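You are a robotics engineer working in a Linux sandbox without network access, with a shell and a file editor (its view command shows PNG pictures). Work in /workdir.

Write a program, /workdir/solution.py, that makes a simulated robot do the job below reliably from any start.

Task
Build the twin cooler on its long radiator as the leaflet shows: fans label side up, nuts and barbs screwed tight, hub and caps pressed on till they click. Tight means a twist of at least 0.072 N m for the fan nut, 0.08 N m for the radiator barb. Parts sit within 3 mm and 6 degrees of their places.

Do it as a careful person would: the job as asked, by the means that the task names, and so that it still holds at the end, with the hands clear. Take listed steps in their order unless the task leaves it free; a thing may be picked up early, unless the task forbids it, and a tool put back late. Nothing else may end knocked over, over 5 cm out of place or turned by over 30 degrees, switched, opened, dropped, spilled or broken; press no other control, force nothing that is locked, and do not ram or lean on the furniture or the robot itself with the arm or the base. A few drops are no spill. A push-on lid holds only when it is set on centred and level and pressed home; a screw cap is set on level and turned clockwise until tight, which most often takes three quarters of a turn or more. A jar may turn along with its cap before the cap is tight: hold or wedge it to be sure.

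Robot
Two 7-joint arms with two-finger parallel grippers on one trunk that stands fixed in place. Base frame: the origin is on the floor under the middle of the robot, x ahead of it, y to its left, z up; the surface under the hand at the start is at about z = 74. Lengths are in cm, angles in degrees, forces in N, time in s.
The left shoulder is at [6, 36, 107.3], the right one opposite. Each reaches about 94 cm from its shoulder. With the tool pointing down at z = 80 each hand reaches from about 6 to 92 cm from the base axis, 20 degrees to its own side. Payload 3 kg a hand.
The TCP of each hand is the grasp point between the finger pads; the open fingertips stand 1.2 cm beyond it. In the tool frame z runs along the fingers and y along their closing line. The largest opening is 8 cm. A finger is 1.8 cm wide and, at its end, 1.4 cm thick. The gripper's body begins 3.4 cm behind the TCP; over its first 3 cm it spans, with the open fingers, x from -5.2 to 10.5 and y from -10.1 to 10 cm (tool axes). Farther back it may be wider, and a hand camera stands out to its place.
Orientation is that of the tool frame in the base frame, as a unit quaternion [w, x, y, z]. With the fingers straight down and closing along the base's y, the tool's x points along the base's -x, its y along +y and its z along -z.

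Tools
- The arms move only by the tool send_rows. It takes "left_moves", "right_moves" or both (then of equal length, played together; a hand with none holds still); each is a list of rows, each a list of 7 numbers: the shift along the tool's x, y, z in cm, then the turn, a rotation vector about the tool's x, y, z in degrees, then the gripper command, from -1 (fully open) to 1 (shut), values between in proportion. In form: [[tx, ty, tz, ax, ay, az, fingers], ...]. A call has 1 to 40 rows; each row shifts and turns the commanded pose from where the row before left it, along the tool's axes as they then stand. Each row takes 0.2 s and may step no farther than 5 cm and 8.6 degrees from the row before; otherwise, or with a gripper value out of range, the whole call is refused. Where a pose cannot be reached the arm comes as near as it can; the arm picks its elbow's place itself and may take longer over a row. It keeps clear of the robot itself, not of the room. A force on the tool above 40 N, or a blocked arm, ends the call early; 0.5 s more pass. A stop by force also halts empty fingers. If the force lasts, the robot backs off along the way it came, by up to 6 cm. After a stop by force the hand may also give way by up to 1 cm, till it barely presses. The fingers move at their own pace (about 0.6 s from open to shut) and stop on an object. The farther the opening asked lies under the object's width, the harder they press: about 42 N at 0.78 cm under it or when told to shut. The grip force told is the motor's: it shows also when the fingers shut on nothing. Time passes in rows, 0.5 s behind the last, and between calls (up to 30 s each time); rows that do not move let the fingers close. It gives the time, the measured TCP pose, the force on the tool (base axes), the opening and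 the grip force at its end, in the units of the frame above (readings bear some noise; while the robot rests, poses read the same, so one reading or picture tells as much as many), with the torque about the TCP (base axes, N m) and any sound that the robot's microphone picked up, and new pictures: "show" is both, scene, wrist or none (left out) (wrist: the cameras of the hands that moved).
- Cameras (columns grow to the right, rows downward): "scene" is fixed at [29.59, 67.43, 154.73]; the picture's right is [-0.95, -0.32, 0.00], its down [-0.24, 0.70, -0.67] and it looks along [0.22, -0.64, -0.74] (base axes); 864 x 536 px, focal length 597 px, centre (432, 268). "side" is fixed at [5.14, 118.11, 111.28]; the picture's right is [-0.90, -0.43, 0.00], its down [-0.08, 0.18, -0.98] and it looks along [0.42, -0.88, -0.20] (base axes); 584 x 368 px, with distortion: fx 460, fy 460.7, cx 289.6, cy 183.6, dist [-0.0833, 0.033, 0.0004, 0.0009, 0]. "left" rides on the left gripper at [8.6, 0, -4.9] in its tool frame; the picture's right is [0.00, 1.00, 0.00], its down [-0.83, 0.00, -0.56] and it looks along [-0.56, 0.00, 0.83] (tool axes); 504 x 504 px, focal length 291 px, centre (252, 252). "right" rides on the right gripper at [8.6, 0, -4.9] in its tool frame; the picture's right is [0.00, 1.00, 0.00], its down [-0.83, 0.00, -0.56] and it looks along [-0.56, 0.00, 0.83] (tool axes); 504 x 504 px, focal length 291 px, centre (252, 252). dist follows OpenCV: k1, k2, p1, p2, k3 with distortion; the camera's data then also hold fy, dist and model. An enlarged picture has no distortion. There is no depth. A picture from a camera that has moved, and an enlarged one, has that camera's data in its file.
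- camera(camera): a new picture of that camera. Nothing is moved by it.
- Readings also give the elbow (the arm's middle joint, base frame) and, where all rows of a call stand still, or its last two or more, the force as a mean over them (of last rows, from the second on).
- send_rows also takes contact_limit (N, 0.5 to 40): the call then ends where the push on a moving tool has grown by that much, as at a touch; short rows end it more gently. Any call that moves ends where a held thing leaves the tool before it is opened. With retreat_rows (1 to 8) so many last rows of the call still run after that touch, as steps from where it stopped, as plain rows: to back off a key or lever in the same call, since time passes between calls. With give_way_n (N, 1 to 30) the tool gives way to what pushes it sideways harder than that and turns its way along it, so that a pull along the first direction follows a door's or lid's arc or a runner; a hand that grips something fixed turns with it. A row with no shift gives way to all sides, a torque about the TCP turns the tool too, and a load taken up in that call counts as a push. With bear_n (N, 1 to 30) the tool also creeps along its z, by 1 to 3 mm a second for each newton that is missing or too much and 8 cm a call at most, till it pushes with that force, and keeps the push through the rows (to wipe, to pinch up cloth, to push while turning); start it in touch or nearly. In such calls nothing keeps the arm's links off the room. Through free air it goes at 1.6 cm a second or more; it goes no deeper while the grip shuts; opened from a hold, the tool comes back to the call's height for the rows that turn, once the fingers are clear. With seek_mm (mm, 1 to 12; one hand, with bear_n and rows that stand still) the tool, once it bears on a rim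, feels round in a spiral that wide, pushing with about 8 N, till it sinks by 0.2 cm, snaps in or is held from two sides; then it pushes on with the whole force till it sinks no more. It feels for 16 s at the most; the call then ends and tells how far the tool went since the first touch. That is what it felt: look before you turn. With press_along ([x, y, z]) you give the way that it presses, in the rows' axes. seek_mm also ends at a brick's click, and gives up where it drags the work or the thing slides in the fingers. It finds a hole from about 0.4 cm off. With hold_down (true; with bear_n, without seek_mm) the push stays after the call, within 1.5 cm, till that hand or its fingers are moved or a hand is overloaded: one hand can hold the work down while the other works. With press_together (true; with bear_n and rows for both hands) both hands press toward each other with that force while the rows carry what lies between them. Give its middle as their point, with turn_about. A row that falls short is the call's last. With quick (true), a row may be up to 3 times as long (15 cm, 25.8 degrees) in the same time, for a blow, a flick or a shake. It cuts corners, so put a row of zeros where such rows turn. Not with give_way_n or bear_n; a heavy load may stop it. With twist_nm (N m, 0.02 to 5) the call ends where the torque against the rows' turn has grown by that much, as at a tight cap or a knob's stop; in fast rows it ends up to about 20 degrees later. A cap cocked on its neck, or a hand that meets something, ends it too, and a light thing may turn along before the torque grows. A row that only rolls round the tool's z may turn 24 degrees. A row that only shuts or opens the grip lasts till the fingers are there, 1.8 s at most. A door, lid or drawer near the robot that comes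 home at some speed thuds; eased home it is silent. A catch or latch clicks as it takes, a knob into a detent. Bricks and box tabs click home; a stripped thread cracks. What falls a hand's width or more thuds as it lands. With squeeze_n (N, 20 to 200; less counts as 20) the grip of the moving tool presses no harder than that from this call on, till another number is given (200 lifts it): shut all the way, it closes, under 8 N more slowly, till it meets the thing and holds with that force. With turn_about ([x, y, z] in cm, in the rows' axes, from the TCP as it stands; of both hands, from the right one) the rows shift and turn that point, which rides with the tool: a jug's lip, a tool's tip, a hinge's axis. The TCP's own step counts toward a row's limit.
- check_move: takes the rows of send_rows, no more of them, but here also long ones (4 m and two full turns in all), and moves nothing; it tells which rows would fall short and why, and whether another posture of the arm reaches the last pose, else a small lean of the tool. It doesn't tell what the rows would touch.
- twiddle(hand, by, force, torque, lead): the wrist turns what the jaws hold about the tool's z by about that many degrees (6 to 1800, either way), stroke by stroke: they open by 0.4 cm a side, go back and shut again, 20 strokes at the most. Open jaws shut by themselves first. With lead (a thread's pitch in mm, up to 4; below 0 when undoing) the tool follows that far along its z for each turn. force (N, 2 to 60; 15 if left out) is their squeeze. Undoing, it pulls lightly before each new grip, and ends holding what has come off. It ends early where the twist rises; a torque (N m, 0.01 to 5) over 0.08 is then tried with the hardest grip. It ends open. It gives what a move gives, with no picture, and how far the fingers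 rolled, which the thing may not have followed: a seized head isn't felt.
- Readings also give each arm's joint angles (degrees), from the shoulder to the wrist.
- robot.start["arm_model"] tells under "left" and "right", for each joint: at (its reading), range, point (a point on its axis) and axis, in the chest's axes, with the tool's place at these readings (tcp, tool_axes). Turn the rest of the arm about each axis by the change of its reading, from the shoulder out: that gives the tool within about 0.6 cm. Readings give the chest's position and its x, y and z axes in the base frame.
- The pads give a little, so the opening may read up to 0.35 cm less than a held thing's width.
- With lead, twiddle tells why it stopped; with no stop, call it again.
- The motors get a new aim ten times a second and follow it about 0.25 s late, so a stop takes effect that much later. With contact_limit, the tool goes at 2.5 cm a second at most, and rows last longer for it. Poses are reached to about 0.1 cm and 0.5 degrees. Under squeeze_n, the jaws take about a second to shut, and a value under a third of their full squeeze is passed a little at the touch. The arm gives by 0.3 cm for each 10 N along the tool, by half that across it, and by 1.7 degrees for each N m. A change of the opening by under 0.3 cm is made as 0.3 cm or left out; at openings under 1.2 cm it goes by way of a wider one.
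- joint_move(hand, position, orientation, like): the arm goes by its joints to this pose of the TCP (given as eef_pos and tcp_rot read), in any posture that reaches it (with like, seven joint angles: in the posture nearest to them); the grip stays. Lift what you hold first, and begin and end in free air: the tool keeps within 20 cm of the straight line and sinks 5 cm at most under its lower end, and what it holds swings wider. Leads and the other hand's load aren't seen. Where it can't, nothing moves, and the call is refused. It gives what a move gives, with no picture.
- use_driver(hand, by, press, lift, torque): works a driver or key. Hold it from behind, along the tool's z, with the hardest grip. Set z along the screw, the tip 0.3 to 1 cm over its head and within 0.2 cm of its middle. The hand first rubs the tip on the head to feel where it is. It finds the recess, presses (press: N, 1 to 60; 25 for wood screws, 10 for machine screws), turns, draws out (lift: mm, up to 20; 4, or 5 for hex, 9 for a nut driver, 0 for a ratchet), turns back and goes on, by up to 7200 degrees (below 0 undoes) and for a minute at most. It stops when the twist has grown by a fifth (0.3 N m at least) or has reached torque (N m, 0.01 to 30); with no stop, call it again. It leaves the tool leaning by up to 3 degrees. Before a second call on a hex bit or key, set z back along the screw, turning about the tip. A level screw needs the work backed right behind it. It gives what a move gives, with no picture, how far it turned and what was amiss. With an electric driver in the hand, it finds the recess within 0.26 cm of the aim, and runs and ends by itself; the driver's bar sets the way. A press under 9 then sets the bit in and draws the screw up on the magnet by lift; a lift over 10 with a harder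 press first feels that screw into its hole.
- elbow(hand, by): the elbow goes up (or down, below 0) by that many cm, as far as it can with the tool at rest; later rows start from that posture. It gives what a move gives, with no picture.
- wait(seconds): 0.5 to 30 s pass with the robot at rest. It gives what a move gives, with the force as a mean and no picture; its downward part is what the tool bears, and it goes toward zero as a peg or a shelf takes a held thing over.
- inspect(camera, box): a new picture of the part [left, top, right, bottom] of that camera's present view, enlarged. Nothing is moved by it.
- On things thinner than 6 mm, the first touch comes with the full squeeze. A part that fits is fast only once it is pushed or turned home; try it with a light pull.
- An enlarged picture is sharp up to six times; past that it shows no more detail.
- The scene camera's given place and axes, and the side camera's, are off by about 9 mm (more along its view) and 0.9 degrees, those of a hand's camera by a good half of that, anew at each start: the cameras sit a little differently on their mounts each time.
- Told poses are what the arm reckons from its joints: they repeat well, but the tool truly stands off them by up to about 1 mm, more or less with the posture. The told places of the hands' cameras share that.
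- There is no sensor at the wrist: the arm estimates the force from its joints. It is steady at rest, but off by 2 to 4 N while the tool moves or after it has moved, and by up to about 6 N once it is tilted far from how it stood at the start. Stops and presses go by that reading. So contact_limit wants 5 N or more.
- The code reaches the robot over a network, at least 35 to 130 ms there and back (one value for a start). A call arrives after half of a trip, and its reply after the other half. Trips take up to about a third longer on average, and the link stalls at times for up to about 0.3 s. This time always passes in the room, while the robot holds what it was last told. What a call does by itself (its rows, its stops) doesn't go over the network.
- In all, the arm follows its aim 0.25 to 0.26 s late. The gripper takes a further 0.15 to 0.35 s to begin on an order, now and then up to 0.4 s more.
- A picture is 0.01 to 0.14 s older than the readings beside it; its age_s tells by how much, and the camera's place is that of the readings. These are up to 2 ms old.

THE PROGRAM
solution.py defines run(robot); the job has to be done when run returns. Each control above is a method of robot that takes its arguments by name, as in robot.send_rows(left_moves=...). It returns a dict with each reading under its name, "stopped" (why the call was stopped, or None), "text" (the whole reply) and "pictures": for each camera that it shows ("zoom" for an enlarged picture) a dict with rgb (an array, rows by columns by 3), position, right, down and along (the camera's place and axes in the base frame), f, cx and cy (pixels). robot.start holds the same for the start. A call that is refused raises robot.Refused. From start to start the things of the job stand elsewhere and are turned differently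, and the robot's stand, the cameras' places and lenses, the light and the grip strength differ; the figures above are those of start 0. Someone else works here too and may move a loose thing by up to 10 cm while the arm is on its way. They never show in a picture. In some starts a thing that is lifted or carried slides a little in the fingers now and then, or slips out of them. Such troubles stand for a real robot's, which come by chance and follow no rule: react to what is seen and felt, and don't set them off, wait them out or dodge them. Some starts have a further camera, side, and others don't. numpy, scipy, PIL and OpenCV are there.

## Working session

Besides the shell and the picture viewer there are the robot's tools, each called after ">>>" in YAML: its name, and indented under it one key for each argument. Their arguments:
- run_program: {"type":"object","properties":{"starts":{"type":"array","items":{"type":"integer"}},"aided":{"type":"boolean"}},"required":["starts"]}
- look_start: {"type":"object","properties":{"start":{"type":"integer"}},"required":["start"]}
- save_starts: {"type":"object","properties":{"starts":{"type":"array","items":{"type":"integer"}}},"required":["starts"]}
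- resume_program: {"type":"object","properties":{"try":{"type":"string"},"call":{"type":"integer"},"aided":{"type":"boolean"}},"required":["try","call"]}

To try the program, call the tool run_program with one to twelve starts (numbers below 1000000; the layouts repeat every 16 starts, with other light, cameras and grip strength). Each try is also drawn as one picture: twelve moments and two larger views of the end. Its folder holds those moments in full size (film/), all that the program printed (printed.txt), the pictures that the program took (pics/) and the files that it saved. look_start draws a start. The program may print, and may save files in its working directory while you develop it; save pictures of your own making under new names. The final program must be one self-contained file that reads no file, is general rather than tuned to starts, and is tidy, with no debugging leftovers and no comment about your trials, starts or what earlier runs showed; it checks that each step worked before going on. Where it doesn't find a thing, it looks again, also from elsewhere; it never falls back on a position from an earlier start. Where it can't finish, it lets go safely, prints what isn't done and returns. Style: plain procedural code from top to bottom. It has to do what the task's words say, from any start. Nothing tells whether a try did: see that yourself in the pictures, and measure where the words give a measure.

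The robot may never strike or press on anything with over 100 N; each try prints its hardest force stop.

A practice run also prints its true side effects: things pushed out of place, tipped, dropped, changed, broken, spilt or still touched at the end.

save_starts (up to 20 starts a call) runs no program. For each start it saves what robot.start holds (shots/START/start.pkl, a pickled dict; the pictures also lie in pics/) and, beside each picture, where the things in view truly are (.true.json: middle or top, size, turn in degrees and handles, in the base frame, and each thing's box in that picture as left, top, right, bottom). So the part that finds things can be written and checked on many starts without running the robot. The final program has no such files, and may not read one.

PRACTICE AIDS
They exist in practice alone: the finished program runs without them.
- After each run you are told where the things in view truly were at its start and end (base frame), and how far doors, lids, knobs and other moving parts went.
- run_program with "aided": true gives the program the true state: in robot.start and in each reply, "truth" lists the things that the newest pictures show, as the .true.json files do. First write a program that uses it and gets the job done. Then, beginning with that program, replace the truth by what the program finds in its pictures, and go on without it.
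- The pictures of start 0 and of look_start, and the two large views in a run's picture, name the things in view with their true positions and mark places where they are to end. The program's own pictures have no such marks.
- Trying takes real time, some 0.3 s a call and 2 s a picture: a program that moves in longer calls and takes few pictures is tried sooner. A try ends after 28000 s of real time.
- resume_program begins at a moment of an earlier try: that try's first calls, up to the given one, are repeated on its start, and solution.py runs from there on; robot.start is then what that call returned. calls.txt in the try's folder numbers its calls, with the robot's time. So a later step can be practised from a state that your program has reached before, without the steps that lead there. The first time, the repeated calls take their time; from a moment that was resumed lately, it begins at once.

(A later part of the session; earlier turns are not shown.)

```bash
cd /workdir && cat src/d_parts.py src/e_room.py
```

```text
# ---------------------------------------------------------------- the parts, each with its origin under its middle

HOLES = [(x, y) for x in (-5.25, 5.25) for y in (-5.25, 5.25)]
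OUTER_STUDS = [(x, y) for x in (-11.25, 11.25) for y in (-5.25, 5.25)]
INNER_STUDS = [(x, y) for x in (-0.75, 0.75) for y in (-5.25, 5.25)]
PORTS = [(14.4, y) for y in (-2.6, 2.6)]
PINS = [(-13.5, y) for y in (-2.7, 2.7)]
STUD_TOP, PORT_TOP, PIN_TOP = 7.33, 3.67, 3.8
DIAGONALS = (45, 135, 225, 315)
FAN_RINGS = ((5.685, 2.5, 1), (1.995, 2.45, -1), (1.487, 2.545, 1), (1.117, 2.545, -1), (0.92, 2.545, 1))


def radiator_shape(body=1, tubes=False):
    solids = [block(xs, (-6, 6), (0.04, 3), 0.39, sign=body) for xs in ((12.2, 15.8), (-14.6, -12.2))]
    solids += [block((-12.2, 12.2), ys, (0, 2.98), 0.05, sign=body) for ys in ((4.7, 6), (-6, -4.7))]
    solids += [block((-12.2, 12.2), (-5, 5), (0.3, 2.6), sign=None)]
    for paint, at in enumerate(OUTER_STUDS + INNER_STUDS, 1):
        solids += [barrel([(0.175, 3), (0.175, 6.5)], at, 16, paint=paint),
                   barrel([(0.2, 6.5), (0.2, 7.23), (0.1, STUD_TOP)], at, 16, paint=paint)]
    solids += [barrel([(1.03, 3), (1.03, PORT_TOP)], at, paint=9) for at in PORTS]
    solids += [barrel([(0.175, 3), (0.175, 3.65), (0.09, PIN_TOP)], at, 16, paint=10) for at in PINS]
    sides = [(0.09 + 0.94 * tube + 0.104 * side, side) for tube in range(-4, 5) for side in (-1, 1) if tubes]
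    return shape(solids, [line_mark((-11.8, y, 2.81), (11.8, y, 2.81), (0, side, 0), -1) for y, side in sides])


def plate(height):
    return solid(np.vstack([hoop(0.73, z, np.sign(at) * 5.215) for at in HOLES for z in (0, height)]))


def spoke(angle, inner, outer, z, aside=0.0, sign=0):
    across = heading(angle + 90) * (1 if aside >= 0 else -1)
    return line_mark(*[heading(angle) * radius + across * abs(aside) + UP * z for radius in (inner, outer)], across, sign)


def shroud_shape():
    return shape([plate(1.0)], [ring_mark(0.25, 1.0, at, 1) for at in HOLES] + [ring_mark(5.7, 1.0)])


def fan_shape():
    return shape([plate(2.5)], [ring_mark(0.21, 2.5, at, 1) for at in HOLES]
                 + [ring_mark(radius, z, sign=sign) for radius, z, sign in FAN_RINGS]
                 + [spoke(angle, 2.3, 5.3, 2.49, aside, -1) for angle in DIAGONALS for aside in (-0.2, 0.2)])


def guard_shape():
    marks = [side for radius in (2.2, 3.055, 3.91, 4.765, 5.615) for side in wire(ring_mark(radius, 0.4), 0.082)]
    marks += [side for angle in DIAGONALS for side in wire(spoke(angle, 1.5, 6.7, 0.21), 0.07)]
    return shape([barrel([(1.39, 0.2), (1.39, 1.35), (1.25, 1.5)], sign=1)]
                 + [barrel([(0.57, 0), (0.57, 0.15)], at, paint=1) for at in HOLES],
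                 marks + [ring_mark(0.26, 0.15, at) for at in HOLES])


def barb_shape():
    return shape([barrel([(0.65, 0), (0.65, 0.45)], paint=1),
                  barrel([(0.95, 0.45), (1.0, 0.5), (1.0, 1.48), (0.95, 1.53)], paint=2),
                  barrel([(0.6, 1.53), (0.6, 1.95)], paint=3),
                  barrel([(0.675, 1.95), (0.6, 2.35)], paint=3),
                  barrel([(0.675, 2.35), (0.56, 2.85)], paint=3)], [ring_mark(0.45, 2.85, sign=1)])


def hub_shape():
    return shape([block((-0.79, 0.79), (-2.19, 2.19), (0, 1.98), 0.1, sign=-1)]
                 + [barrel([(0.59, 0), (0.59, 0.38)], (0, y), sign=-1) for y in (-2.7, 2.7)], tone="yellow")


def nut_shape():
    return shape([barrel([(0.59, 0), (0.59, 0.5)], sign=1),
                  barrel([(0.85, 0.5), (0.9, 0.55), (0.9, 1.55), (0.85, 1.6)], sign=1)], [ring_mark(0.27, 1.6)])


def cap_shape():
    return shape([barrel([(0.555, 0), (0.595, 0.04), (0.595, 1.3), (0.39, 1.5)], sign=-1)], tone="red")


def part_kind(name, form, count, height, radius, period, more=(), cover=None, **measures):
    """radius: half its width, as it lies on its side. period: the turn after which it looks the same, 0 if round.

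    more: pieces that take up room but hide nothing. cover: the pieces that it is made of, if not its shape's.
    span: its width where it is gripped, and waist: the height of that place. foot: how far above its base the
    finger tips stay when it is fitted, and heel: when it is stood up. face: the height of its holes' upper rims.
    least: the score from which a fit counts as a sighting."""
    bulk = [*(cover or form.solids), *more]
    hull = solid(np.vstack([piece.points for piece in [*form.solids, *more]]))
    return Record(name=name, form=form, count=count, height=height, radius=radius, period=period, bulk=bulk,
                  hull=hull.points, skin=skin(hull, 1.2), cover=cover or form.solids, **measures)


def shroud_walls():
    """The shroud's ring as twelve convex pieces."""
    walls = []
    for first in range(0, 360, 30):
        rays = np.array([heading(first + turn) for turn in (0, 15, 30)])
        rim = np.vstack([5.65 * rays[::2], 6.0 * rays / np.abs(rays).max(1, keepdims=True)])
        walls.append(solid(np.vstack([rim, rim + UP])))
    return walls


RADIATOR = part_kind("radiator", radiator_shape(), 1, 3.0, 6.0, 360)
TUBED_RADIATOR, FITTINGS = radiator_shape(tubes=True), radiator_shape(body=None)
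BARB = part_kind("barb", barb_shape(), 2, 2.85, 1.0, 0, span=2.0, waist=1.0, foot=0.55, heel=0.35, least=0.25)
HUB = part_kind("hub", hub_shape(), 1, 2.0, 0.8, 180, span=1.6, waist=1.2, foot=0.5, heel=0.55, least=0.4)
SHROUD = part_kind("shroud", shroud_shape(), 2, 1.0, 6.0, 90, cover=shroud_walls(), span=0.25, foot=0.15, face=1.0,
                   least=0.4)
FAN = part_kind("fan", fan_shape(), 2, 2.5, 6.0, 90, span=4.0, foot=1.5, face=2.5, least=0.4)
GUARD = part_kind("guard", guard_shape(), 2, 1.5, 6.0, 90, [barrel([(5.7, 0.3), (5.7, 0.49)])], span=2.8, foot=0.62,
                  face=0.15, least=0.3)
NUT = part_kind("nut", nut_shape(), 4, 1.6, 0.9, 0, span=1.8, waist=1.05, foot=0.6, heel=0.3, least=0.4)
CAP = part_kind("cap", cap_shape(), 4, 1.5, 0.6, 0, span=1.2, waist=0.7, foot=0.58, heel=0.25, least=0.4)

# How each kind shows from high up: its look, the height of that, and the rings round its middle that have it or lack it.
SIGNS = {"fan": ("blue", 1.8, [(2.2, 5.4, 1.5), (6.2, 7, -1)]), "shroud": ("grey", 1.0, [(4.4, 5.2, -1), (5.7, 6.05, 1)]),
         "guard": ("dark", 1.3, [(0, 1.3, 1), (1.8, 3, -1)]), "hub": ("yellow", 1.2, [(0, 1.1, 1), (3.4, 4, -1)]),
         "cap": ("red", 0.7, [(0, 0.6, 1), (1.4, 1.8, -0.5)]), "nut": ("dark", 1.0, [(0, 0.8, 1), (1.5, 2, -1)]),
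         "barb": ("glitter", 1.2, [(0, 1.1, 1.5), (2.2, 2.8, -1)])}

SLOPE = pose(turn=(0, -58, 0))


def leaflet_shape():
    """The leaning board with its ruled lines, and the foot behind it."""
    lines = [((1.6, y, 0), (27.9, y, 0), (0, 1, 0)) for y in (-20.3, 0, 20.3)]
    lines += [((10.3, y, 0), (27.9, y, 0), (0, 1, 0)) for y in (-10.15, 10.15)]
    lines += [((x, -20.3, 0), (x, 20.3, 0), (1, 0, 0)) for x in (1.6, 10.3, 19.1, 27.9)]
    board = carry(SLOPE, corners((0.3, 31.2), (-21, 21), (0,)))
    return shape([solid(np.vstack([board, board * [1, 1, 0]]), sign=None)],
                 [side for line in lines for side in wire(line_mark(*carry(SLOPE, line)), 0.15)])


def strip_shape(cups):
    return shape([block((-14.5, 14.5), (-1.8, 1.8), (0, 0.4), sign=-1)]
                 + [barrel([(0.18, 0.4), (0.18, 0.95)], (x, 0), 8, sign=None) for x in (-9.3, -5.1, -0.9, 3.3)]
                 + [barrel([(1.1, 0.4), (1.1, 1.15)], (x, 0), 16, sign=None) for x in cups], tone="yellow")


LEAFLET = leaflet_shape()
STRIPS = strip_shape(cups=()), strip_shape(cups=(8.0, 12.5))
WALL = block((-40, 90), (-20, -2.2), (0, 90))
UNSEEN = block((50, 120), (-90, 80), (TABLE, TABLE + 28))

PAD_EDGES = (((0.682, 0.1, 1.169), (0.692, 0.88, 1.18), (0, 0, 1)),
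             ((0.867, 0.94, 0.85), (0.875, 0.936, -0.42), (0, 1, 0)),
             ((0.75, 0.798, -0.526), (-0.8, 0.796, -0.528), (0, 1, 0)),
             ((-0.896, 0.1, -0.468), (-0.908, 0.72, -0.479), (-1, 0, 0)))


def pads_shape(view):
    """The dark pads' edges in the tool's axes, from the camera's drawn place."""
    marks = []
    for mirror in np.array([(1, 1, 1), (1, -1, 1)]):
        for *ends, across in PAD_EDGES:
            ends = (np.array(ends) + [0, view.opening / 2, 0]) * mirror - DRAWN_MOUNT[:3, 3]
            marks.append(line_mark(*ends, across * mirror, 1))
    return shape([], marks)


def finger_pieces(width):
    """The pads and fingers in the tool frame."""
    pieces = []
    for side in (-1, 1):
        def section(half, inner, outer, z):
            return corners((-half, half), (side * (width / 2 + inner), side * (width / 2 + outer)), (z,))
        pieces.append(solid(np.vstack([section(0.93, -0.03, 1.45, -0.53), section(0.93, -0.03, 1.45, 1.0),
                                       section(0.75, -0.03, 1.45, 1.22)]), sign=None))
        pieces.append(solid(np.vstack([section(0.95, 0.75, 1.6, -0.5), section(1.1, 1.6, 2.7, -2.3)]), sign=None))
        pieces.append(solid(np.vstack([section(1.1, 1.4, 2.7, -2.3), section(1.15, -0.1, 2.7, -4.0)]), sign=None))
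    return pieces


# ---------------------------------------------------------------- reach and clearance

CELL = 0.2
CRUISE = TABLE + 9.2
FOLDED = np.array([25, -10, 0, 138, 0, 52, 0])
PARKING = {"left": (27, 48, 112, 30, 0, 0), "right": (29, -37, 112, 0, 0, 0)}
GRID_ORIGIN, GRID_SIZE = np.array([-20.0, -110.0]), (750, 1000)


FINGER_POINTS = np.vstack([skin(piece, 0.3) for piece in finger_pieces(0.2)])
BODY_POINTS = np.vstack([skin(piece, 1.0) for piece in (
    solid(np.vstack([corners((-2.0, 2.0), (-10.2, 10.2), (-3.4,)), corners((-2.9, 2.9), (-10.3, 10.3), (-6, -11))])),
    block((-5.2, -2.5), (-4, 4), (-8.2, -4.4)),
    solid([(x, y, z) for x, z in ((9.4, -4.8), (10.7, -6.8), (7.3, -6.2), (8.6, -8.5), (2, -11), (2, -8)) for y in (-2.3, 2.3)]),
    block((-3.5, 3.5), (-9, 9), (-16, -11)),
    barrel([(4.5, -10.7), (5.0, -16), (5.5, -26)], count=16))])
BALL = unit(corners(*[(-1, -0.4, 0.4, 1)] * 3))


def arm_chain(hand, angles):
    """For rows of joint angles: the joints' points and axes, and the tool's poses."""
    model = job.arms[hand].model
    turn, shift, points, axes = Rotation.identity(len(angles)), np.zeros((len(angles), 3)), [], []
    for point, axis, change in zip(model.point, model.axis, np.radians(angles - model.at).T):
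        points.append(turn.apply(point) + shift)
        axes.append(turn.apply(unit(axis)))
        joint = Rotation.from_rotvec(axes[-1] * change[:, None])
        turn, shift = joint * turn, joint.apply(shift - points[-1]) + points[-1]
    tools = np.tile(np.eye(4), (len(angles), 1, 1))
    tools[:, :3, :3], tools[:, :3, 3] = turn.as_matrix() @ model.tool_axes.T, turn.apply(model.tcp) + shift + job.chest
    return np.stack(points, 1) + job.chest, np.stack(axes, 1), tools


def shoulder(hand):
    return job.arms[hand].model.point[0] + job.chest


def middle_yaw(hand, point):
    """The yaw at which the last joint is in the middle of its range."""
    return bearing((np.asarray(point)[..., :2] - shoulder(hand)[:2]).T) + (-45 if hand == "left" else 45)


def unwound(hand, stance):
    stance = np.array(stance, float)
    middle = middle_yaw(hand, stance)
    stance[..., 3] = middle + wrap(stance[..., 3] - middle)
    return stance


def elbow_limit():
    """The least y at which an elbow keeps off the wall."""
    return -39.0 if job.corner is None else job.corner[1, 3] + 14.2


def postures(hand, stances):
    """How awkward some stances are (infinite if out of reach), and their joint angles.

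    The elbow is straight up, or swung in as far as the wall needs."""
    model, side = job.arms[hand].model, -1 if hand == "left" else 1
    goals, swing = tool_pose(stances), middle_yaw(hand, stances) - 45 * side
    angles, cramped = np.tile([0.0, 10, 0, 110, 0, 60, 0], (len(stances), 1)), np.zeros(len(stances), bool)
    angles[:, 0], angles[:, 6] = side * swing, side * (swing - stances[:, 3])
    low, high = (model.range + [7, -7]).T
    low[[2, 3, 5]], high[2:4] = (-70, 36, 12), (70, 171)
    for step in range(20):
        points, axes, tools = arm_chain(hand, angles)
        intrusion = elbow_limit() - points[:, 3, 1]
        cramped = intrusion > 0 if step == 10 else cramped
        if step > 10 and not cramped.any():
            break
        turns = Rotation.from_matrix(goals[:, :3, :3] @ tools[:, :3, :3].transpose(0, 2, 1)).as_rotvec()
        miss = np.column_stack([(goals - tools)[:, :3, 3] / 30, turns, np.where(cramped, intrusion / 10, -np.radians(angles[:, 2]))])
        swivel = np.where(cramped[:, None], np.cross(axes, points[:, 3, None] - points)[..., 1] * (np.arange(7) < 3) / 10, np.eye(7)[2])
        rates = np.dstack([np.cross(axes, tools[:, None, :3, 3] - points) / 30, axes, swivel])
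        change = np.linalg.solve(rates @ rates.transpose(0, 2, 1) + 0.003 * np.eye(7), rates @ miss[..., None])[..., 0]
        angles = np.clip(angles + np.clip(np.degrees(change), -30, 30), low, high)
    costs = np.maximum(0, 1 - np.minimum(angles - low, high - angles) / 25)[:, [1, 3, 4, 5, 6]].sum(1)
    costs += np.abs(angles[:, [2, 4]]).sum(1) / 120
    return np.where(length(miss * [1, 1, 1, 1, 1, 1, 0.1]) < 0.004, costs, np.inf), angles


def place_of(part):
    return job.radiator @ part.seat if part.seat is not None else part.frame


def cells(points):
    index = np.round((points[..., :2] - GRID_ORIGIN) / CELL).astype(int)
    return np.clip(index[..., 0], 0, GRID_SIZE[0] - 1), np.clip(index[..., 1], 0, GRID_SIZE[1] - 1)


def pile(heights, piece, frame):
    """Raises a height map to the top of a convex piece."""
    points = carry(frame, piece.points)
    rows, columns = cells(points)
    mask = np.zeros((np.ptp(rows) + 1, np.ptp(columns) + 1), np.uint8)
    cv2.fillConvexPoly(mask, cv2.convexHull(np.column_stack([columns - columns.min(), rows - rows.min()]).astype(np.int32)), 1)
    index = np.argwhere(mask) + [rows.min(), columns.min()]
    planes = piece.planes @ inverse(frame)
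    planes = planes[planes[:, 2] > 0.2]
    tops = -((index * CELL + GRID_ORIGIN) @ planes[:, :2].T + planes[:, 3]) / planes[:, 2]
    heights[tuple(index.T)] = np.maximum(heights[tuple(index.T)], tops.min(1, initial=points[:, 2].max()))


def widened(heights, by):
    size = 2 * round(by / CELL) + 1
    return cv2.dilate(heights, cv2.getStructuringElement(cv2.MORPH_ELLIPSE, (size, size)))


def ground(*but):
    """The heights of all that is known to stand on the table, as they are and with two margins round them."""
    heights = np.full(GRID_SIZE, TABLE, np.float32)
    things = [(part.kind.bulk, place_of(part)) for part in job.parts if not any(part is other for other in but)]
    for pieces, frame in [(RADIATOR.bulk, job.radiator)] + things + job.fixtures:
        for piece in pieces if frame is not None else ():
            pile(heights, piece, frame)
    return Record(bare=heights, near=widened(heights, 0.2), wide=widened(heights, 0.8))


def grounded(points):
    """The points, moved up or down onto the table or the broad thing that lies there."""
    things = [(RADIATOR.bulk[:5], job.radiator)] + [(pieces[:1], frame) for pieces, frame in job.fixtures[2:]]
    things += [(part.kind.bulk, place_of(part)) for part in job.parts if part.kind.period == 90]
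    feet, far = np.reshape(points, (-1, 3)) * [1, 1, 0] + TABLE * UP, 5000
    hits = [first_hits(piece, carry(inverse(frame), feet.mean(0) + far * UP), carry(inverse(frame), feet))
            for pieces, frame in things if frame is not None for piece in pieces]
    return (feet + np.outer(1 - np.minimum(np.min(hits, 0), 1), far * UP)).reshape(np.shape(points))


def headroom(heights, frames, points):
    """For each pose, the least height of its points over a height map."""
    points = points @ frames[:, :3, :3].transpose(0, 2, 1) + frames[:, None, :3, 3]
    return (points[..., 2] - heights[cells(points)]).min(1)


def spread_fingers(width):
    """The fingers' points at an opening, or at each of some openings."""
    return FINGER_POINTS + np.sign(FINGER_POINTS) * [0, 1, 0] * (np.asarray(width)[..., None, None] / 2 - 0.1)


def hand_clear(frames, width, floor, gap, load=None):
    """Which of some tool poses keep the hand off all things.

    gap: the least height of the fingers, and of the load (points in the tool frame), over what is under them."""
    widths, chosen = np.broadcast_to(width, len(frames)), np.arange(len(frames))
    tests = [lambda some: headroom(floor.wide, frames[some], BODY_POINTS[::16]) > 0.35,
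             lambda some: headroom(floor.near, frames[some], spread_fingers(widths[some])) > gap,
             lambda some: headroom(floor.wide, frames[some], BODY_POINTS) > 0.35]
    if load is not None:
        tests.append(lambda some: headroom(floor.wide, frames[some], load) > gap)
    for test in tests:
        chosen = np.concatenate([some[test(some)] for some in np.array_split(chosen, len(chosen) // 100 + 1)])
    return np.isin(np.arange(len(frames)), chosen)


def forearm_clear(hand, angles, floor):
    """Which of some postures keep the forearm, which bulges to its left at the wrist, off all things."""
    points, axes, _ = arm_chain(hand, angles)
    line = points[:, 4, None] + np.array([0, 0.25, 0.5, 1])[:, None] * (points[:, 3] - points[:, 4])[:, None]
    bulge = line[:, :2] + 6 * np.sign(job.arms[hand].model.axis[5, 1]) * axes[:, 5, None]
    rim = (np.hstack([line, bulge])[:, :, None] + 7 * BALL).reshape(len(angles), -1, 3)
    return (rim[..., 2] > floor.wide[cells(rim)]).all(1)


def strain(hand, stances, width, floor, gap=0.02):
    """How awkward each stance is; infinite where it is out of reach, by the other arm, or the arm would touch something."""
    stances = np.asarray(stances, float).reshape(-1, 6)
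    frames, costs = tool_pose(stances), np.full(len(stances), np.inf)
    ends = frames[:, None, :3, 3] - np.array([0, 18])[:, None] * frames[:, None, :3, 2]
    across = length((ends - shoulder(other_hand(hand)))[..., :2]).min(1)
    chosen = np.flatnonzero((length(stances[:, :3] - shoulder(hand)) < 100) & (across > 38))
    chosen = chosen[hand_clear(frames[chosen], np.broadcast_to(width, len(stances))[chosen], floor, gap)]
    if len(chosen):
        awkward, angles = postures(hand, stances[chosen])
        costs[chosen] = np.where(forearm_clear(hand, angles, floor), awkward + np.maximum(0, 48 - across[chosen]) / 8, np.inf)
    return costs


def load_of(hand):
    part = job.arms[hand].held
    return None if part is None else carry(part.grip, part.kind.skin)


def outer_points(hand):
    """Points on the hand and its load, in the tool frame."""
    return np.vstack([BODY_POINTS, *spread_fingers([0.2, 8])] + ([] if job.arms[hand].held is None else [load_of(hand)]))


def cruising(hand, stance, height=CRUISE):
    """The stance, raised till the hand and its load are above a height."""
    return raised(stance, max(0, height - stance[2] - (outer_points(hand) @ tool_pose(stance)[2, :3]).min()))


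def routes(hand, goal):
    """Ways to get over a goal, the plainest first: a stance straight above the hand, one over the goal, and postures.

    The roundabout ones draw the arm in, turn the wrist there, and reach out again."""
    start, ends = job.arms[hand].stance, []
    for height in (0.3, 2, 4, 7, 11, 17, 24, 29):
        up, over = cruising(hand, start, CRUISE + height), unwound(hand, cruising(hand, goal, CRUISE + height))
        costs, (first, middle, last) = postures(hand, unwound(hand, [up, raised((up + over) / 2, 2), over]))
        if up[2] < start[2] + 0.01 or not np.isfinite(costs[0]):
            up, first = (ends[-1][0], ends[-1][2]) if ends else (start, joints_now(hand))
        if np.isfinite(costs[2]):
            ends.append((up, over, first, last))
            if height < 10:
                yield up, over, [first, last]
                yield from [(up, over, [first, middle, last])] if np.isfinite(costs[1]) else []
    for share in (0, 0.3, 0.6, 1):
        for up, over, first, last in ends:
            for turn in (0, -20, 20) if share else (0,):
                pulls = [share * (FOLDED + [turn, 0, 0, 0, 0, 0, end[6]] - end) for end in (first, last)]
                yield up, over, [first, first + pulls[0], last + pulls[1], last] if share else [first, last]


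def swings_clear(hand, angles, width, floor):
    """Whether the arm, going evenly from posture to posture, keeps high over the table and off all things."""
    way = np.vstack([np.linspace(first, last, int(np.abs(last - first).max() / 2) + 2) for first, last in zip(angles, angles[1:])])
    points, _, tools = arm_chain(hand, way)
    lowest = (tools[:, 2, :3] @ outer_points(hand).T).min(1) + tools[:, 2, 3]
    return lowest.min() > CRUISE - 0.2 and points[:, 3, 1].min() > min(elbow_limit() - 1, points[0, 3, 1] - 0.2) \
        and hand_clear(tools, width, floor, 0.6, load_of(hand)).all() and forearm_clear(hand, way, floor).all()


def swing(hand, angles, stance=None):
    """Moves the arm by its joints to a posture, which may be that of a stance. Tells whether the robot took the call."""
    arm = job.arms[hand]
    if stance is None:
        stance = stance_of(arm_chain(hand, angles[None])[2][0], wound_yaw(hand, angles))
    x, y, z, w = Rotation.from_matrix(tool_pose(stance)[:3, :3]).as_quat().tolist()
    try:
        reply = call("joint_move", hand=hand, position=stance[:3].tolist(), orientation=[w, x, y, z], like=angles.tolist())
    except job.robot.Refused as refusal:
        trace("REFUSED", hand, stance, angles, str(refusal)[:200])
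        return False
    arm.stance, arm.command = stance, tool_pose(stance)
    if np.abs(joints_now(hand) - angles).max() > 15:
        trace("posture off", joints_now(hand) - angles, angles)
    arrive(hand, reply)
    settle(hand, reply)
    return True


def travel(hand, goal, width=None):
    """Takes the hand through free air to a stance, once the other one is out of the way."""
    if not job.arms[other_hand(hand)].parked:
        park(other_hand(hand))
    job.arms[hand].parked = False
    go_round(hand, goal, width)


def go_round(hand, goal, width):
    """Rises straight up, swings over the goal, high enough for wherever the radiator may be, and sinks straight down."""
    arm, floor, goal = job.arms[hand], ground(), unwound(hand, goal)
    for up, over, angles in routes(hand, goal):
        if swings_clear(hand, angles, max(opening(hand), width or 0), floor):
            if up[2] > arm.stance[2] + 0.01:
                glide(hand, up, width=width)
            if all(swing(hand, posture) for posture in angles[1:-1]) and swing(hand, angles[-1], over):
                break
            raise Setback(f"the {hand} arm would not swing")
    else:
        raise Setback(f"there is no free way for the {hand} hand")
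    low = cruising(hand, goal)[2] > goal[2] + 0.01
    if arm.stance[2] > goal[2] + 0.01 or (width is not None and arm.fingers != 1 - width / 4):
        glide(hand, goal, width=width, **({"contact_limit": 12} if low else {}))


def glide(hand, *stances, **options):
    """A move through what should be free air."""
    settle(hand, move(hand, *stances, **options))


def settle(hand, reply):
    """Checks a move through free air. What it missed its aim by is allowed for in the next one."""
    arm = job.arms[hand]
    check_hold(hand)
    if not reply["arrived"]:
        job.stale = job.stale or bool(reply["stopped"])
        raise Setback(f"the {hand} hand was stopped on its way")
    miss = inverse(arm.command) @ tool_now(hand)
    arm.command = arm.command @ pose(0.4 * miss[:3, 3], 0.4 * turn_of(miss))


def check_hold(hand):
    arm = job.arms[hand]
    if arm.held is not None and opening(hand) < max(0.06, arm.held_width - 0.55):
        part, arm.held = arm.held, None
        part.last_seen = middle_of(part.kind, tool_now(hand) @ part.grip)
        raise Setback(f"the {part.kind.name} slipped out")


def park(hand):
    go_round(hand, np.array(PARKING[hand], float), None)
    job.arms[hand].parked = True
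```

```bash
cd /workdir && cat src/f_survey.py src/g_look.py
```

```text
# ---------------------------------------------------------------- the survey from high up

PLAN, PLAN_SIZE = flat(15, -85, TABLE), (450, 750)
STATIONS = {"left": ((46, 24, 34), (76, 24, 18), (58, -2, 28)), "right": ((44, -40, 34), (76, -40, 18), (58, -20, 28))}
QUARTERS = ([0, 0, 270, 270], [234, 0, 504, 270], [0, 170, 270, 440], [234, 170, 504, 440])


def onto(view, image, frame, size, cell=CELL):
    """An image of a view as it lies on the x-y plane of a frame; rows run along y and columns along x."""
    lens = np.array([[view.f, 0, view.centre[0]], [0, view.f, view.centre[1]], [0, 0, 1]])
    mapping = lens @ (inverse(camera_of(view)) @ frame)[:3, [0, 1, 3]] * [cell, cell, 1]
    return cv2.warpPerspective(image, mapping, size, flags=cv2.INTER_LINEAR | cv2.WARP_INVERSE_MAP)


def blot(view, pieces, frame):
    """Marks where some pieces hide the table in a view."""
    free = vars(view).setdefault("free", np.ones(view.rgb.shape[:2], np.float32))
    for piece in pieces:
        pixels, depths = project(view, carry(frame, piece.points))
        if (depths > 1).sum() > 3:
            rim = cv2.convexHull(np.clip(pixels[depths > 1], -20000, 20000).astype(np.int32))
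            cv2.fillConvexPoly(free, rim, 0)
            cv2.polylines(free, [rim], True, 0, 5)


def cue(view, name):
    """How much each pixel of a survey picture has of some look, from 0 to 1."""
    colour = cv2.GaussianBlur(view.rgb.astype(np.float32), (0, 0), 1.0) + 4
    span = int(view.f / 42 * (16 if name in ("black", "blue") else 4.5))
    paper = cv2.blur(cv2.morphologyEx(colour, cv2.MORPH_CLOSE, np.ones((span, span))), (span // 2, span // 2))
    red, green, blue = cv2.split(colour / np.maximum(paper, 0.6 * np.percentile(colour[::4, ::4], 80, axis=(0, 1))).astype(np.float32))
    light, dark = (red + green + blue) / 3, 1 - np.maximum(red, blue)
    value = {"black": 5 * (dark - 0.45), "dark": 3 * (dark - 0.3), "grey": 4 * (0.92 - light),
             "red": 3 * (1 - 1.6 * green / red), "blue": 4 * (1 - 1.4 * red / blue),
             "yellow": 7 * (green - blue - 0.24), "wood": 8 * (red - blue - 0.12),
             "glitter": 12 * np.abs(light - cv2.GaussianBlur(light, (0, 0), 3)) - 0.2}
    return np.clip(value[name], 0, 1)


def mosaic(views, name, points):
    """How much of some look the views show, on average, at a grid of points."""
    total, weight = 0, 1e-3
    for view in views:
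        pixels = project(view, points)[0] + 1
        total += sample(np.pad(cue(view, name) * view.free, 1), pixels)
        weight += sample(np.pad(view.free, 1), pixels)
    return total / weight


def plan_points():
    columns, rows = np.meshgrid(*map(np.arange, PLAN_SIZE))
    return carry(PLAN, np.dstack([columns, rows, 0 * rows]) * CELL)


def on_table(points, margin):
    return (carry(inverse(job.corner), points)[..., :2] > margin).all(-1)


def peaks(response, points, apart, count, least):
    """The highest spots of a map over a grid of points, as (value, point) pairs."""
    found = []
    response = response * on_table(points, 0.3)
    while len(found) < count and response.max() > least:
        found.append((float(response.max()), points[np.unravel_index(response.argmax(), response.shape)]))
        response[length((points - found[-1][1])[..., :2]) < apart] = 0
    return found


def ring_filter(image, bands):
    """The weighted sum of an image's means over some rings (inner radius, outer radius, weight) round each cell."""
    half = int(bands[-1][1] / CELL) + 1
    radii = np.hypot(*np.mgrid[-half:half + 1, -half:half + 1]) * CELL
    rings = [(radii >= inner) & (radii <= outer) for inner, outer, _ in bands]
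    return cv2.filter2D(image, -1, sum(ring * band[2] / ring.sum() for ring, band in zip(rings, bands)))


def best_views(views, points, count=3):
    """The views that show most of some points, the steepest first."""
    def merit(view):
        seen = sample(np.pad(view.free, 1), project(view, points)[0][None] + 1).mean()
        return seen + 0.3 * unit(camera_of(view)[:3, 3] - points.mean(0))[2] if seen > 0.15 else 0
    return [view for view in sorted(views, key=merit, reverse=True)[:count] if merit(view)]


def fit_from_afar(views, form, guesses, reach, tries=3, count=3):
    """The score and pose of a shape that lies near one of some level poses."""
    views = best_views(views, carry(guesses[0], form.points[::max(1, len(form.points) // 200)]), count)
    if not views:
        return 0.0, guesses[0]
    found = search(views[0], form, guesses, reach, fingers_in(views[0]), 0.08 + length(np.ptp(form.points, axis=0)) / 200)
    return best_of(refine(views, form, frame, [0.5, 0.5, 0.03, 0.05, 0.05, 3], 0.4, fingers_in)[::-1] for _, frame in found[:tries])


def find_corner(views):
    """The pose of the table's front right corner."""
    slopes = []
    for view in views:
        plan, free = (onto(view, image, PLAN, PLAN_SIZE) for image in (toned(view, "light")[0], view.free))
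        inside = cv2.erode(free, np.ones((7, 7))) > 0.99
        slopes.append([firmness(step) * inside for step in np.gradient(np.log(cv2.GaussianBlur(plan, (0, 0), 1) + 10))] + [inside])
    sideways, ahead, seen = np.sum(slopes, 0, dtype=np.float32)
    x, y = job.radiator[:2, 3]
    fits = []
    for yaw in np.arange(-6, 6.1, 0.5):
        turn = flat(x, y, TABLE, yaw)

        def along(slope, points):
            return sample(slope / (seen + 1e-3), carry(inverse(PLAN) @ turn, points)[..., :2] / CELL).mean(1)
        fronts, rights = np.arange(-48, -12, 0.1), np.arange(-70, -32, 0.1)
        front = along(ahead, corners(fronts, range(-35, 45), (0,)).reshape(len(fronts), -1, 3))
        right = along(sideways, corners(range(-20, 30), rights, (0,)).reshape(-1, len(rights), 3).swapaxes(0, 1))
        fits.append((front.max() + 0.5 * right.max(), turn @ flat(fronts[front.argmax()], rights[right.argmax()], 0)))
    trace("corner", best_of(fits)[0], six(best_of(fits)[1]))
    return best_of(fits)[1]


def first_sight_of_radiator(views):
    """The score and pose of the bare radiator, the largest black thing on the table."""
    black = (mosaic(views, "black", plan_points() + 2.2 * UP) > 0.5).astype(np.uint8)
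    black = cv2.morphologyEx(cv2.morphologyEx(black, cv2.MORPH_CLOSE, np.ones((7, 7))), cv2.MORPH_OPEN, np.ones((15, 15)))
    fits = []
    for contour in cv2.findContours(black, cv2.RETR_EXTERNAL, cv2.CHAIN_APPROX_SIMPLE)[0]:
        middle, sides, angle = cv2.minAreaRect(contour)
        if 8 < min(sides) * CELL < 18 and 22 < max(sides) * CELL < 40:
            rough = flat(*carry(PLAN, np.array([*middle, 0]) * CELL), angle + 90 * (sides[0] < sides[1]))
            near = best_views(views, carry(rough, RADIATOR.form.points), 8)
            for guess in [rough @ flat(0, 0, 0, flip) @ flat(x, 0, 0) for flip in (0, 180) for x in (-2, -1, 0, 1)]:
                frame, score = refine(near, RADIATOR.form, guess, [1, 1, 0.03, 0.05, 0.05, 3], 1.2, fingers_in)
                fits.append((score + agreement(near, FITTINGS, frame, fingers_in), frame))
    trace("radiator fits", np.array([fit[0] for fit in fits]))
    return best_of(fits)


def find_leaflet(views):
    """The pose of the leaflet: the leaning plane behind the radiator on which the views' print agrees."""
    prints = []
    for view in views:
        light = np.log(cv2.GaussianBlur(toned(view, "light")[0], (0, 0), 1.2) + 10)
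        prints.append(np.tanh(25 * np.gradient(light, axis=1)) * cv2.erode(view.free, np.ones((11, 11))))
    fits = []
    for yaw in range(-27, 28, 3):
        for back in np.arange(4, 34, 0.6):
            foot = flat(*job.radiator[:3, 3], yaw) @ flat(back, 0, 0)
            layers = np.array([onto(view, image, foot @ SLOPE @ pose((3, -45, 0)), (50, 180), 0.5)
                               for view, image in zip(views, prints)])
            match = np.convolve((layers.sum(0) ** 2 - (layers ** 2).sum(0)).sum(1), np.ones(79), "same")
            fits.append((match.max(), foot @ flat(0, match.argmax() * 0.5 - 45, 0)))
    foot = best_of(fits)[1]
    fits = [refine(views, LEAFLET, foot @ flat(0, aside, 0), [0.5, 0.5, 0.05, 0.1, 0.1, 1.5], 0.8, fingers_in)[::-1]
            for aside in np.arange(-6, 6.1, 1.0)]
    trace("leaflet", best_of(fits)[0], six(foot), six(best_of(fits)[1]))
    return best_of(fits)[1]


def find_strips(views):
    """The wooden strips, as (shape, pose) pairs."""
    wood = mosaic(views, "wood", plan_points() + 0.4 * UP) * on_table(plan_points(), 0.5).astype(np.float32)
    response = cv2.blur(wood, (135, 15)) - 0.8 * cv2.blur(wood, (135, 45))
    strips = []
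    for _, point in peaks(response, plan_points(), 30, 2, 0.1):
        guesses = [flat(*point, bearing(job.corner[:3, 0]) + yaw) for yaw in range(-4, 5)]
        form = STRIPS[int(point[1] < job.radiator[1, 3])]
        score, frame = fit_from_afar(views, form, guesses, 3, 2, 6)
        trace("strip", score, six(frame))
        strips.append((form, levelled(frame)))
    return strips


def likely_spots(views, kind, points, vacant, count):
    """Where on a grid of points the views have the look of a kind of part, as (strength, point) pairs."""
    name, height, bands = SIGNS[kind.name]
    response = ring_filter(mosaic(views, name, points + height * UP) * vacant, bands)
    return peaks(response, points, 1.6 * kind.radius + 0.4, count, 0.12)


def doubt(kind, point):
    """Less than one where a part of a kind was looked for in vain."""
    return 0.5 ** sum(other is kind and length((point - spot)[:2]) < 1.0 for other, spot in job.misses)


def new_part(kind, frame=None):
    """frame: its pose while it is loose and its place known. seat: its pose on the radiator. grip: in the tool frame.

    sure: whether it was measured from near by. astray: whether it may lie on top of something.
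    rests: the stances from which it was set down."""
    return Record(kind=kind, frame=frame, seat=None, grip=None, sure=False, astray=False, last_seen=None, rests=[])


def find_parts(views, kind, count):
    """Up to count loose parts of a kind that lie on the table or on a strip."""
    points, found = plan_points(), []
    vacant = on_table(points, 0.6) & (ground().bare[cells(points)] < TABLE + 0.5)
    for strength, point in likely_spots(views, kind, points, vacant, count + 3):
        score, frame = fit_from_afar(views, kind.form, resting(kind, point), 0.6 + kind.radius / 5)
        trace("  cand", kind.name, point[:2], strength, score, lean(frame))
        if score > 0.6 * kind.least and score * strength > 0.25 * kind.least:
            found.append((score * strength * doubt(kind, point), frame))
    found.sort(key=lambda fit: -fit[0])
    return [new_part(kind, set_level(kind, frame)[0]) for _, frame in found[:count]]


def take_stock(views):
    """Replaces the parts that lie on the table by those that the views show."""
    job.parts = [part for part in job.parts if part.seat is not None or (part.astray and part.frame is not None)]
    known = [(RADIATOR.bulk, job.radiator)] + [(part.kind.bulk, place_of(part)) for part in job.parts]
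    known += [([piece for piece in pieces if piece.sign is None], frame) for pieces, frame in job.fixtures]
    for kind in (FAN, SHROUD, GUARD, HUB, CAP, NUT, BARB):
        for view in views:
            for pieces, frame in known:
                blot(view, pieces, frame)
        missing = kind.count - sum(part.kind is kind for part in job.parts)
        found = find_parts(views, kind, missing) if missing else []
        job.parts += found
        known = [(kind.bulk, part.frame) for part in found]


def size_up_room(views, ahead):
    """Finds the radiator and all that is fixed: the table's corner, the wall beside it, the leaflet and the strips."""
    score, frame = first_sight_of_radiator(views)
    if score < 0.45:
        raise Setback("the radiator was not found")
    job.radiator = frame
    leaflet = find_leaflet(ahead)
    for view in views:
        blot(view, LEAFLET.solids, leaflet)
    job.corner = find_corner(views)
    job.fixtures = [([WALL], job.corner), (LEAFLET.solids, leaflet)] + [(form.solids, frame) for form, frame in find_strips(views)]


def sweep(first=False):
    """Pictures of the whole table from high up, and the first time some that look ahead."""
    views, ahead = [], []
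    for hand in sorted(HANDS, key=lambda hand: job.arms[hand].parked):
        arm = job.arms[hand]
        for x, y, tilt in STATIONS[hand]:
            travel(hand, aimed(hand, np.array([x, y, TABLE]), 42, 0, tilt), 8)
            views += [view_from(hand, call("inspect", camera=hand, box=box)["pictures"]["zoom"]) for box in QUARTERS]
            arm.calibrated = arm.calibrated or calibrate(hand)
        for y in (y + 10, y - 8) if first else ():
            travel(hand, np.array([40, y, 113, 0, -6, 0.0]), 8)
            ahead.append(look(hand))
    for view in views + ahead:
        blot(view, finger_pieces(view.opening), view.tool)
    keep_log(views, ahead)
    return views, ahead


def survey():
    """Looks over the whole table and notes where everything is."""
    first = job.radiator is None
    views, ahead = sweep(first)
    if first:
        size_up_room(views, ahead)
    else:
        find_radiator()
    take_stock(views)
    job.stale = False


# ---------------------------------------------------------------- measuring from near by

def calibrate(hand):
    """Finds how the hand's camera sits, from the finger pads in its pictures."""
    views = []
    for width, spans in ((8, ((-5, -4), (4, 5))), (1.6, ((-1.6, 1.6),))):
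        set_fingers(hand, width)
        views += [] if views else [look(hand)]
        views += [zoom(hand, carry(tool_now(hand), corners((-0.9, 0.9), ys, (-0.6, 1.2))), 1.0) for ys in spans]
    for view in views:
        view.tool = np.eye(4)
    job.arms[hand].mount, at, fits = DRAWN_MOUNT, DRAWN_MOUNT[:3, 3], []
    starts = [pose(at * share) for share in np.arange(0.86, 1.15, 0.02)]
    for _, frame in search(views[0], pads_shape(views[0]), starts, 2.2, grain=0.05, level=False)[:5]:
        for some, reach in ((views[:1], 0.2), (views, 0.15)):
            frame, score = refine(some, pads_shape, frame, [0.5] * 3 + [0.4] * 3, reach, prior=pose(at))
        fits.append((score, frame))
    score, frame = best_of(fits)
    job.arms[hand].mount = pose(at) @ inverse(frame) @ DRAWN_MOUNT
    return score > 0.7


def best_of(fits):
    return max(fits, key=lambda fit: fit[0], default=(0.0, None))


def fingers_in(view):
    return [(finger_pieces(view.opening), view.tool)]


def things_in(view, but=None):
    """All that may hide something in a view."""
    screens = fingers_in(view) + ([] if but is RADIATOR else [(RADIATOR.form.solids[:5], job.radiator)])
    for part in job.parts:
        frame = view.tool @ part.grip if part is view.held else place_of(part)
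        if part is not but and frame is not None and length(frame[:3, 3] - view.tool[:3, 3]) < 40:
            screens.append((part.kind.cover, frame))
    return screens


def resting(kind, point):
    """The ways in which a part can rest with its middle over a point."""
    upright = [flat(*point, yaw) for yaw in np.arange(0, kind.period or 1, 3 if kind.period == 90 else 10)]
    if kind.period == 90:
        return upright
    over = [frame @ pose((0, 0, kind.height), (0, 180, 0)) for frame in upright]
    return upright + over + [flat(*point + UP * kind.radius, yaw) @ pose(turn=(0, 90, 0)) @ pose((0, 0, -kind.height / 2))
                             for yaw in range(0, 360, 10)]


def middle_of(kind, frame):
    return carry(frame, (0, 0, kind.height / 2))


def cheapest(stances, costs):
    return stances[np.argmin(costs)] if np.isfinite(costs).any() else None


def viewpoint(hand, point, distance, slant=0, avoid=None):
    """A stance from which the camera has a free view of a point, and its cost.

    slant: the wished angle between the line of sight and the vertical. avoid: a camera place to keep off."""
    floor, middle = ground(), middle_yaw(hand, point)
    ways = np.array([(distance * far, middle + yaw, tilt) for far in (1, 1.3, 1.7) for yaw in range(-150, 151, 30)
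                     for tilt in (48, 34, 20, 5, -10, -22)])
    stances = np.array([aimed(hand, point, *way) for way in ways])
    eyes = (tool_pose(stances) @ job.arms[hand].mount)[:, :3, 3]
    sight = point + np.linspace(2.5, ways[:, 0], 30)[..., None] * unit(eyes - point)
    costs = strain(hand, stances, 8, floor, 1.5) + 3 * (sight[..., 2] < floor.bare[cells(sight)]).any(0)
    costs += 2 * (ways[:, 0] / distance - 1) + np.abs(34 - ways[:, 2] - slant) / 25
    costs += np.abs(ways[:, 1] - job.arms[hand].stance[3]) / 300
    if avoid is not None:
        costs += 4 * np.maximum(0, 1 - length(unit(eyes - point) - unit(avoid - point)) / 0.5)
    return cheapest(stances, costs), costs.min()


def zoom_on(hand, part, margin=1.5):
    return zoom(hand, carry(place_of(part), part.kind.hull), margin)


def set_level(kind, frame):
    """The pose that a part takes as it settles on what is under it, with the turn and the drop that this takes."""
    axis, middle = frame[:3, 2], middle_of(kind, frame)
    goal = UP * np.sign(axis[2]) if abs(axis[2]) > 0.8 else unit(axis * [1, 1, 0])
    level = pose(middle, Rotation.align_vectors(goal, axis)[0].as_rotvec(degrees=True)) @ pose(-middle) @ frame
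    if kind is HUB and abs(axis[2]) <= 0.8:
        level = level @ flat(0, 0, 0, np.degrees(np.arctan(level[2, 1] / level[2, 0])))
    drop = carry(level, kind.hull)[:, 2].min() - (TABLE if kind.period == 90 else grounded(middle)[2])
    return pose(-UP * drop) @ level, length(turn_of(level @ inverse(frame))), drop


def fit_loose(views, part, frame, reach=0.15):
    """The score and pose of a loose part, taken as level unless it fits clearly better otherwise."""
    kind, screens = part.kind, lambda view: things_in(view, part)
    frame, score = refine(views, kind.form, frame, [0.3, 0.3, 0.3, 8, 8, 8], reach, screens)
    level, turn, drop = set_level(kind, frame)
    fits = [(0.8 * score, frame)]
    if turn < (4 if kind.period == 90 else 12) and abs(drop) < 0.3:
        fits.append(refine(views, kind.form, level, [0.3, 0.3, 0.02, 0.05, 0.05, 3], 0.12, screens)[::-1])
    return best_of(fits)


def either_end(views, part, frame):
    """The score and pose of a small loose part that is near a pose, perhaps the other way round."""
    kind = part.kind
    over = frame @ pose((0, 0, kind.height), (0, 180, 0))
    shifts = (-0.8, -0.4, 0, 0.4, 0.8) if kind is BARB else (-0.4, 0, 0.4)
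    same = best_of(fit_loose(views, part, guess) for guess in (frame, set_level(kind, frame)[0]))
    other = best_of(fit_loose(views, part, guess) for guess in [set_level(kind, over)[0]] + [over @ pose(UP * shift) for shift in shifts])
    trace("ends", same[0], other[0])
    return best_of([same, other])


def study(hand, part):
    """Measures a loose part from near by, a small one also from the side. Returns the views."""
    kind, views = part.kind, []
    middle = middle_of(kind, part.frame)
    for distance, slant in [(21, 0)] if kind.period == 90 else [(16, 10), (16, 52)]:
        stance, _ = viewpoint(hand, middle, distance, slant, camera_of(views[0])[:3, 3] if views else None)
        if stance is None:
            raise Setback(f"the {kind.name} cannot be looked at")
        travel(hand, stance, 8)
        views.append(zoom_on(hand, part, 2.0))
    guesses = resting(kind, np.array([*middle[:2], TABLE]) if kind.period == 90 else grounded(middle)) + [part.frame]
    guesses = [frame for view in views for _, frame in search(view, kind.form, guesses, 1.8, things_in(view, part), 0.05)[:4]]
    score, frame = best_of(fit_loose(views, part, frame, 0.25) for frame in guesses + [part.frame])
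    if kind.period != 90:
        score, frame = either_end(views, part, frame)
    for view in views:
        trace("study", kind.name, score, frame[:3, 3], lean(frame), view=view, form=kind.form, frame=frame)
    if score < kind.least:
        lose(part)
    part.frame, part.sure = frame, True
    return views


def lose(part):
    part.last_seen, part.frame = middle_of(part.kind, part.frame), None
    job.misses.append((part.kind, part.last_seen))
    raise Setback(f"the {part.kind.name} is not where it was")


def views_over(point, distance):
    """Takes an empty hand to one viewpoint over a point after the other, and yields the hand at each."""
    free = [hand for hand in HANDS if job.arms[hand].held is None]
    hand, eye = min(free, key=lambda hand: viewpoint(hand, point, distance)[1] + job.arms[hand].parked), None
    for slant in (0, 25, 10):
        stance, _ = viewpoint(hand, point, distance, slant, eye)
        if stance is not None:
            travel(hand, stance, 8)
            eye = (tool_now(hand) @ job.arms[hand].mount)[:3, 3]
            yield hand


def fallen_plates(views, part, point):
    """Scores and poses of a shroud, fan or guard that lies near a point, perhaps aslant or on top of something."""
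    kind, found = part.kind, []
    rings = shape([], [mark for mark in kind.form.marks if np.ptp(length(mark.points[:, :2])) < 0.01])
    slants = [np.eye(4)] + [pose(turn=tilt * heading(way)) for tilt in (15, 32) for way in range(0, 360, 45)]
    slants = [pose(UP * (height - carry(slant, kind.hull)[:, 2].min())) @ slant for slant in slants for height in (0, 2.7, 5.4)]
    for spot in [*point[:2], TABLE] + corners((-7, 0, 7), (-7, 0, 7), (0,)):
        for _, frame in search(views[0], rings, [pose(spot) @ slant for slant in slants], 4, fingers_in(views[0]), 0.25)[:2]:
            for some, reach in ((views[:1], 0.5), (views, 1.0)):
                frame, _ = refine(some, rings, frame, [1, 1, 1.5, 12, 12, 1], reach, fingers_in)
            if all(length((frame - other)[:3, 3]) > 0.5 for _, other in found):
                turned = [frame @ flat(0, 0, 0, yaw) for yaw in range(0, 90, 2)]
                found.append(fit_loose(views, part, search(views[0], kind.form, turned, 0.3, fingers_in(views[0]), 0.12)[0][1], 0.4))
    return found


def fallen_pieces(views, part, point):
    """Scores and poses of a small part that lies near a point, perhaps on top of something."""
    span = np.arange(-12, 12, CELL)
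    points = grounded(point + corners(span, span, (0,)).reshape(len(span), -1, 3))
    found = []
    for strength, spot in likely_spots(views, part.kind, points, on_table(points, 0.3), 10):
        rough = [frame for view in views
                 for _, frame in search(view, part.kind.form, resting(part.kind, spot), 1.2, fingers_in(view), 0.07)[:2]]
        score, frame = best_of(fit_loose(views, part, frame, 0.25) for frame in rough)
        found += [(score * min(1, 0.5 + strength), frame)] if rough else []
    return found


def search_near(part, point):
    """Looks round a point for a part that was dropped or moved. Tells whether it was found."""
    kind, point, views = part.kind, grounded(point), []
    others = [middle_of(kind, place_of(other)) for other in job.parts if other.kind is kind and place_of(other) is not None]
    for hand in views_over(point, 34 if kind.period == 90 else 28):
        views.append(look(hand) if kind.period == 90 else zoom(hand, [point], 12))
        blot(views[-1], finger_pieces(views[-1].opening), views[-1].tool)
    found = (fallen_plates if kind.period == 90 else fallen_pieces)(views, part, point) if views else []
    found = [(score * doubt(kind, middle_of(kind, frame)), frame) for score, frame in found
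             if all(length(middle_of(kind, frame) - other) > 0.8 for other in others)]
    score, frame = best_of(found)
    note_search(part, point, views, found)
    if score > 0.6 * kind.least:
        part.frame, part.sure, part.astray = frame, False, True
    return part.frame is not None


def agreement(views, form, frame, screens):
    return refine(views, form, frame, [0.02] * 3 + [0.1] * 3, 0.06, screens)[1]


def feel_grip(hand, play=0.03):
    """Measures how the held part sits in the fingers. play: how far it may have moved, other than by sliding down."""
    part = job.arms[hand].held
    kind, before = part.kind, tool_now(hand) @ part.grip
    views = [look(hand) if kind.period == 90 else zoom(hand, carry(before, kind.hull), 1.0)]
    before, spread = views[0].tool @ part.grip, [play, play, 0.08] + [0.5 if kind.period == 90 else 1] * 3
    slides = [pose(way * far) for way in (-UP, views[0].tool[:3, 2])[:1 + (lean(views[0].tool) < 170)]
              for far in np.arange(0.15, 1.2, 0.15)]
    fits = [refine(views, kind.form, guess @ before, spread, 0.1, fingers_in)[::-1] for guess in [np.eye(4), *slides]]
    score, frame = best_of([(fits[0][0] + 0.03, fits[0][1]), *fits])
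    if kind.period == 90:
        for point in carry(frame, [(*at, kind.face) for at in HOLES]):
            if (np.abs(project(views[0], point)[0] - views[0].centre) < views[0].centre + 10).all():
                views.append(zoom(hand, [point], 1.6))
        frame, score = refine(views, kind.form, frame, spread, 0.12, fingers_in)
    part.grip = inverse(views[0].tool) @ frame
    trace("grip", kind.name, score, six(inverse(views[0].tool) @ frame @ inverse(before) @ views[0].tool), lean(frame), view=views[0], form=kind.form, frame=frame)
    return score


def levelled(frame):
    return flat(*frame[:2, 3], TABLE, bearing(frame[:3, 0]))


def measure_radiator(hand, seat, zooms=4):
    """Refits the radiator from where the hand stands, best round a seat. Tells whether it was there."""
    def screens(view):
        return things_in(view, RADIATOR)

    views = [look(hand)]
    frame, _ = refine(views, RADIATOR.form, levelled(job.radiator), [0.15, 0.15, 0.03, 0.05, 0.05, 0.5], 0.4, screens)
    seen = outline(views[0], FITTINGS, frame, screens(views[0]), 2).points
    for at in sorted(OUTER_STUDS + INNER_STUDS + PORTS + PINS, key=lambda at: length(at - seat[:2, 3])):
        near = length(carry(inverse(frame), seen)[:, :2] - at) < 1.1
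        if near.sum() > 2 and len(views) <= zooms:
            views.append(zoom(hand, seen[near], 0.8))
    frame, _ = refine(views, TUBED_RADIATOR, frame, [0.2, 0.2, 0.03, 0.05, 0.05, 0.5], 0.2, screens, levelled(frame))
    score = agreement(views[1:], FITTINGS, frame, screens)
    trace("radiator", len(views), score, six(inverse(job.radiator) @ frame), frame[2, 3], view=views[min(1, len(views) - 1)], form=TUBED_RADIATOR, frame=frame, but=RADIATOR)
    if score > 0.25:
        job.radiator = frame
    return score > 0.25


def assembly():
    """The shape of the radiator with the fans that are on it."""
    fans = [part.seat for part in job.parts if part.kind is FAN and part.seat is not None]
    return shape(RADIATOR.form.solids + [solid(carry(seat, FAN.hull), paint=11) for seat in fans],
                 [ring_mark(radius, seat[2, 3] + z, seat[:2, 3], sign) for seat in fans for radius, z, sign in FAN_RINGS[:3]])


def find_radiator():
    """Finds the radiator from above with an empty hand, wherever it has been moved."""
    form, views, fits = assembly(), [], []
    for hand in views_over(carry(job.radiator, (0, 0, 3)), 36):
        views.append(look(hand))
        guesses = [levelled(job.radiator) @ flat(0, 0, 0, turn) for turn in range(-45, 46, 3)]
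        for _, rough in [(0, levelled(job.radiator))] + search(views[-1], form, guesses, 12, fingers_in(views[-1]), 0.45)[:5]:
            guesses = [rough @ flat(0, 0, 0, turn) for turn in (-4, -2, 0, 2, 4)]
            for _, frame in search(views[-1], form, guesses, 2.5, fingers_in(views[-1]), 0.2)[:1]:
                fits.append(refine(views, form, frame, [0.5, 0.5, 0.03, 0.05, 0.05, 2], 0.5, fingers_in)[::-1])
        score, frame = best_of(fits)
        trace("refind", np.array([fit[0] for fit in fits]), six(inverse(job.radiator) @ frame), view=views[-1], form=form, frame=frame)
        if score > 0.4:
            job.radiator = frame
            return
    raise Setback("the radiator was not found")
```

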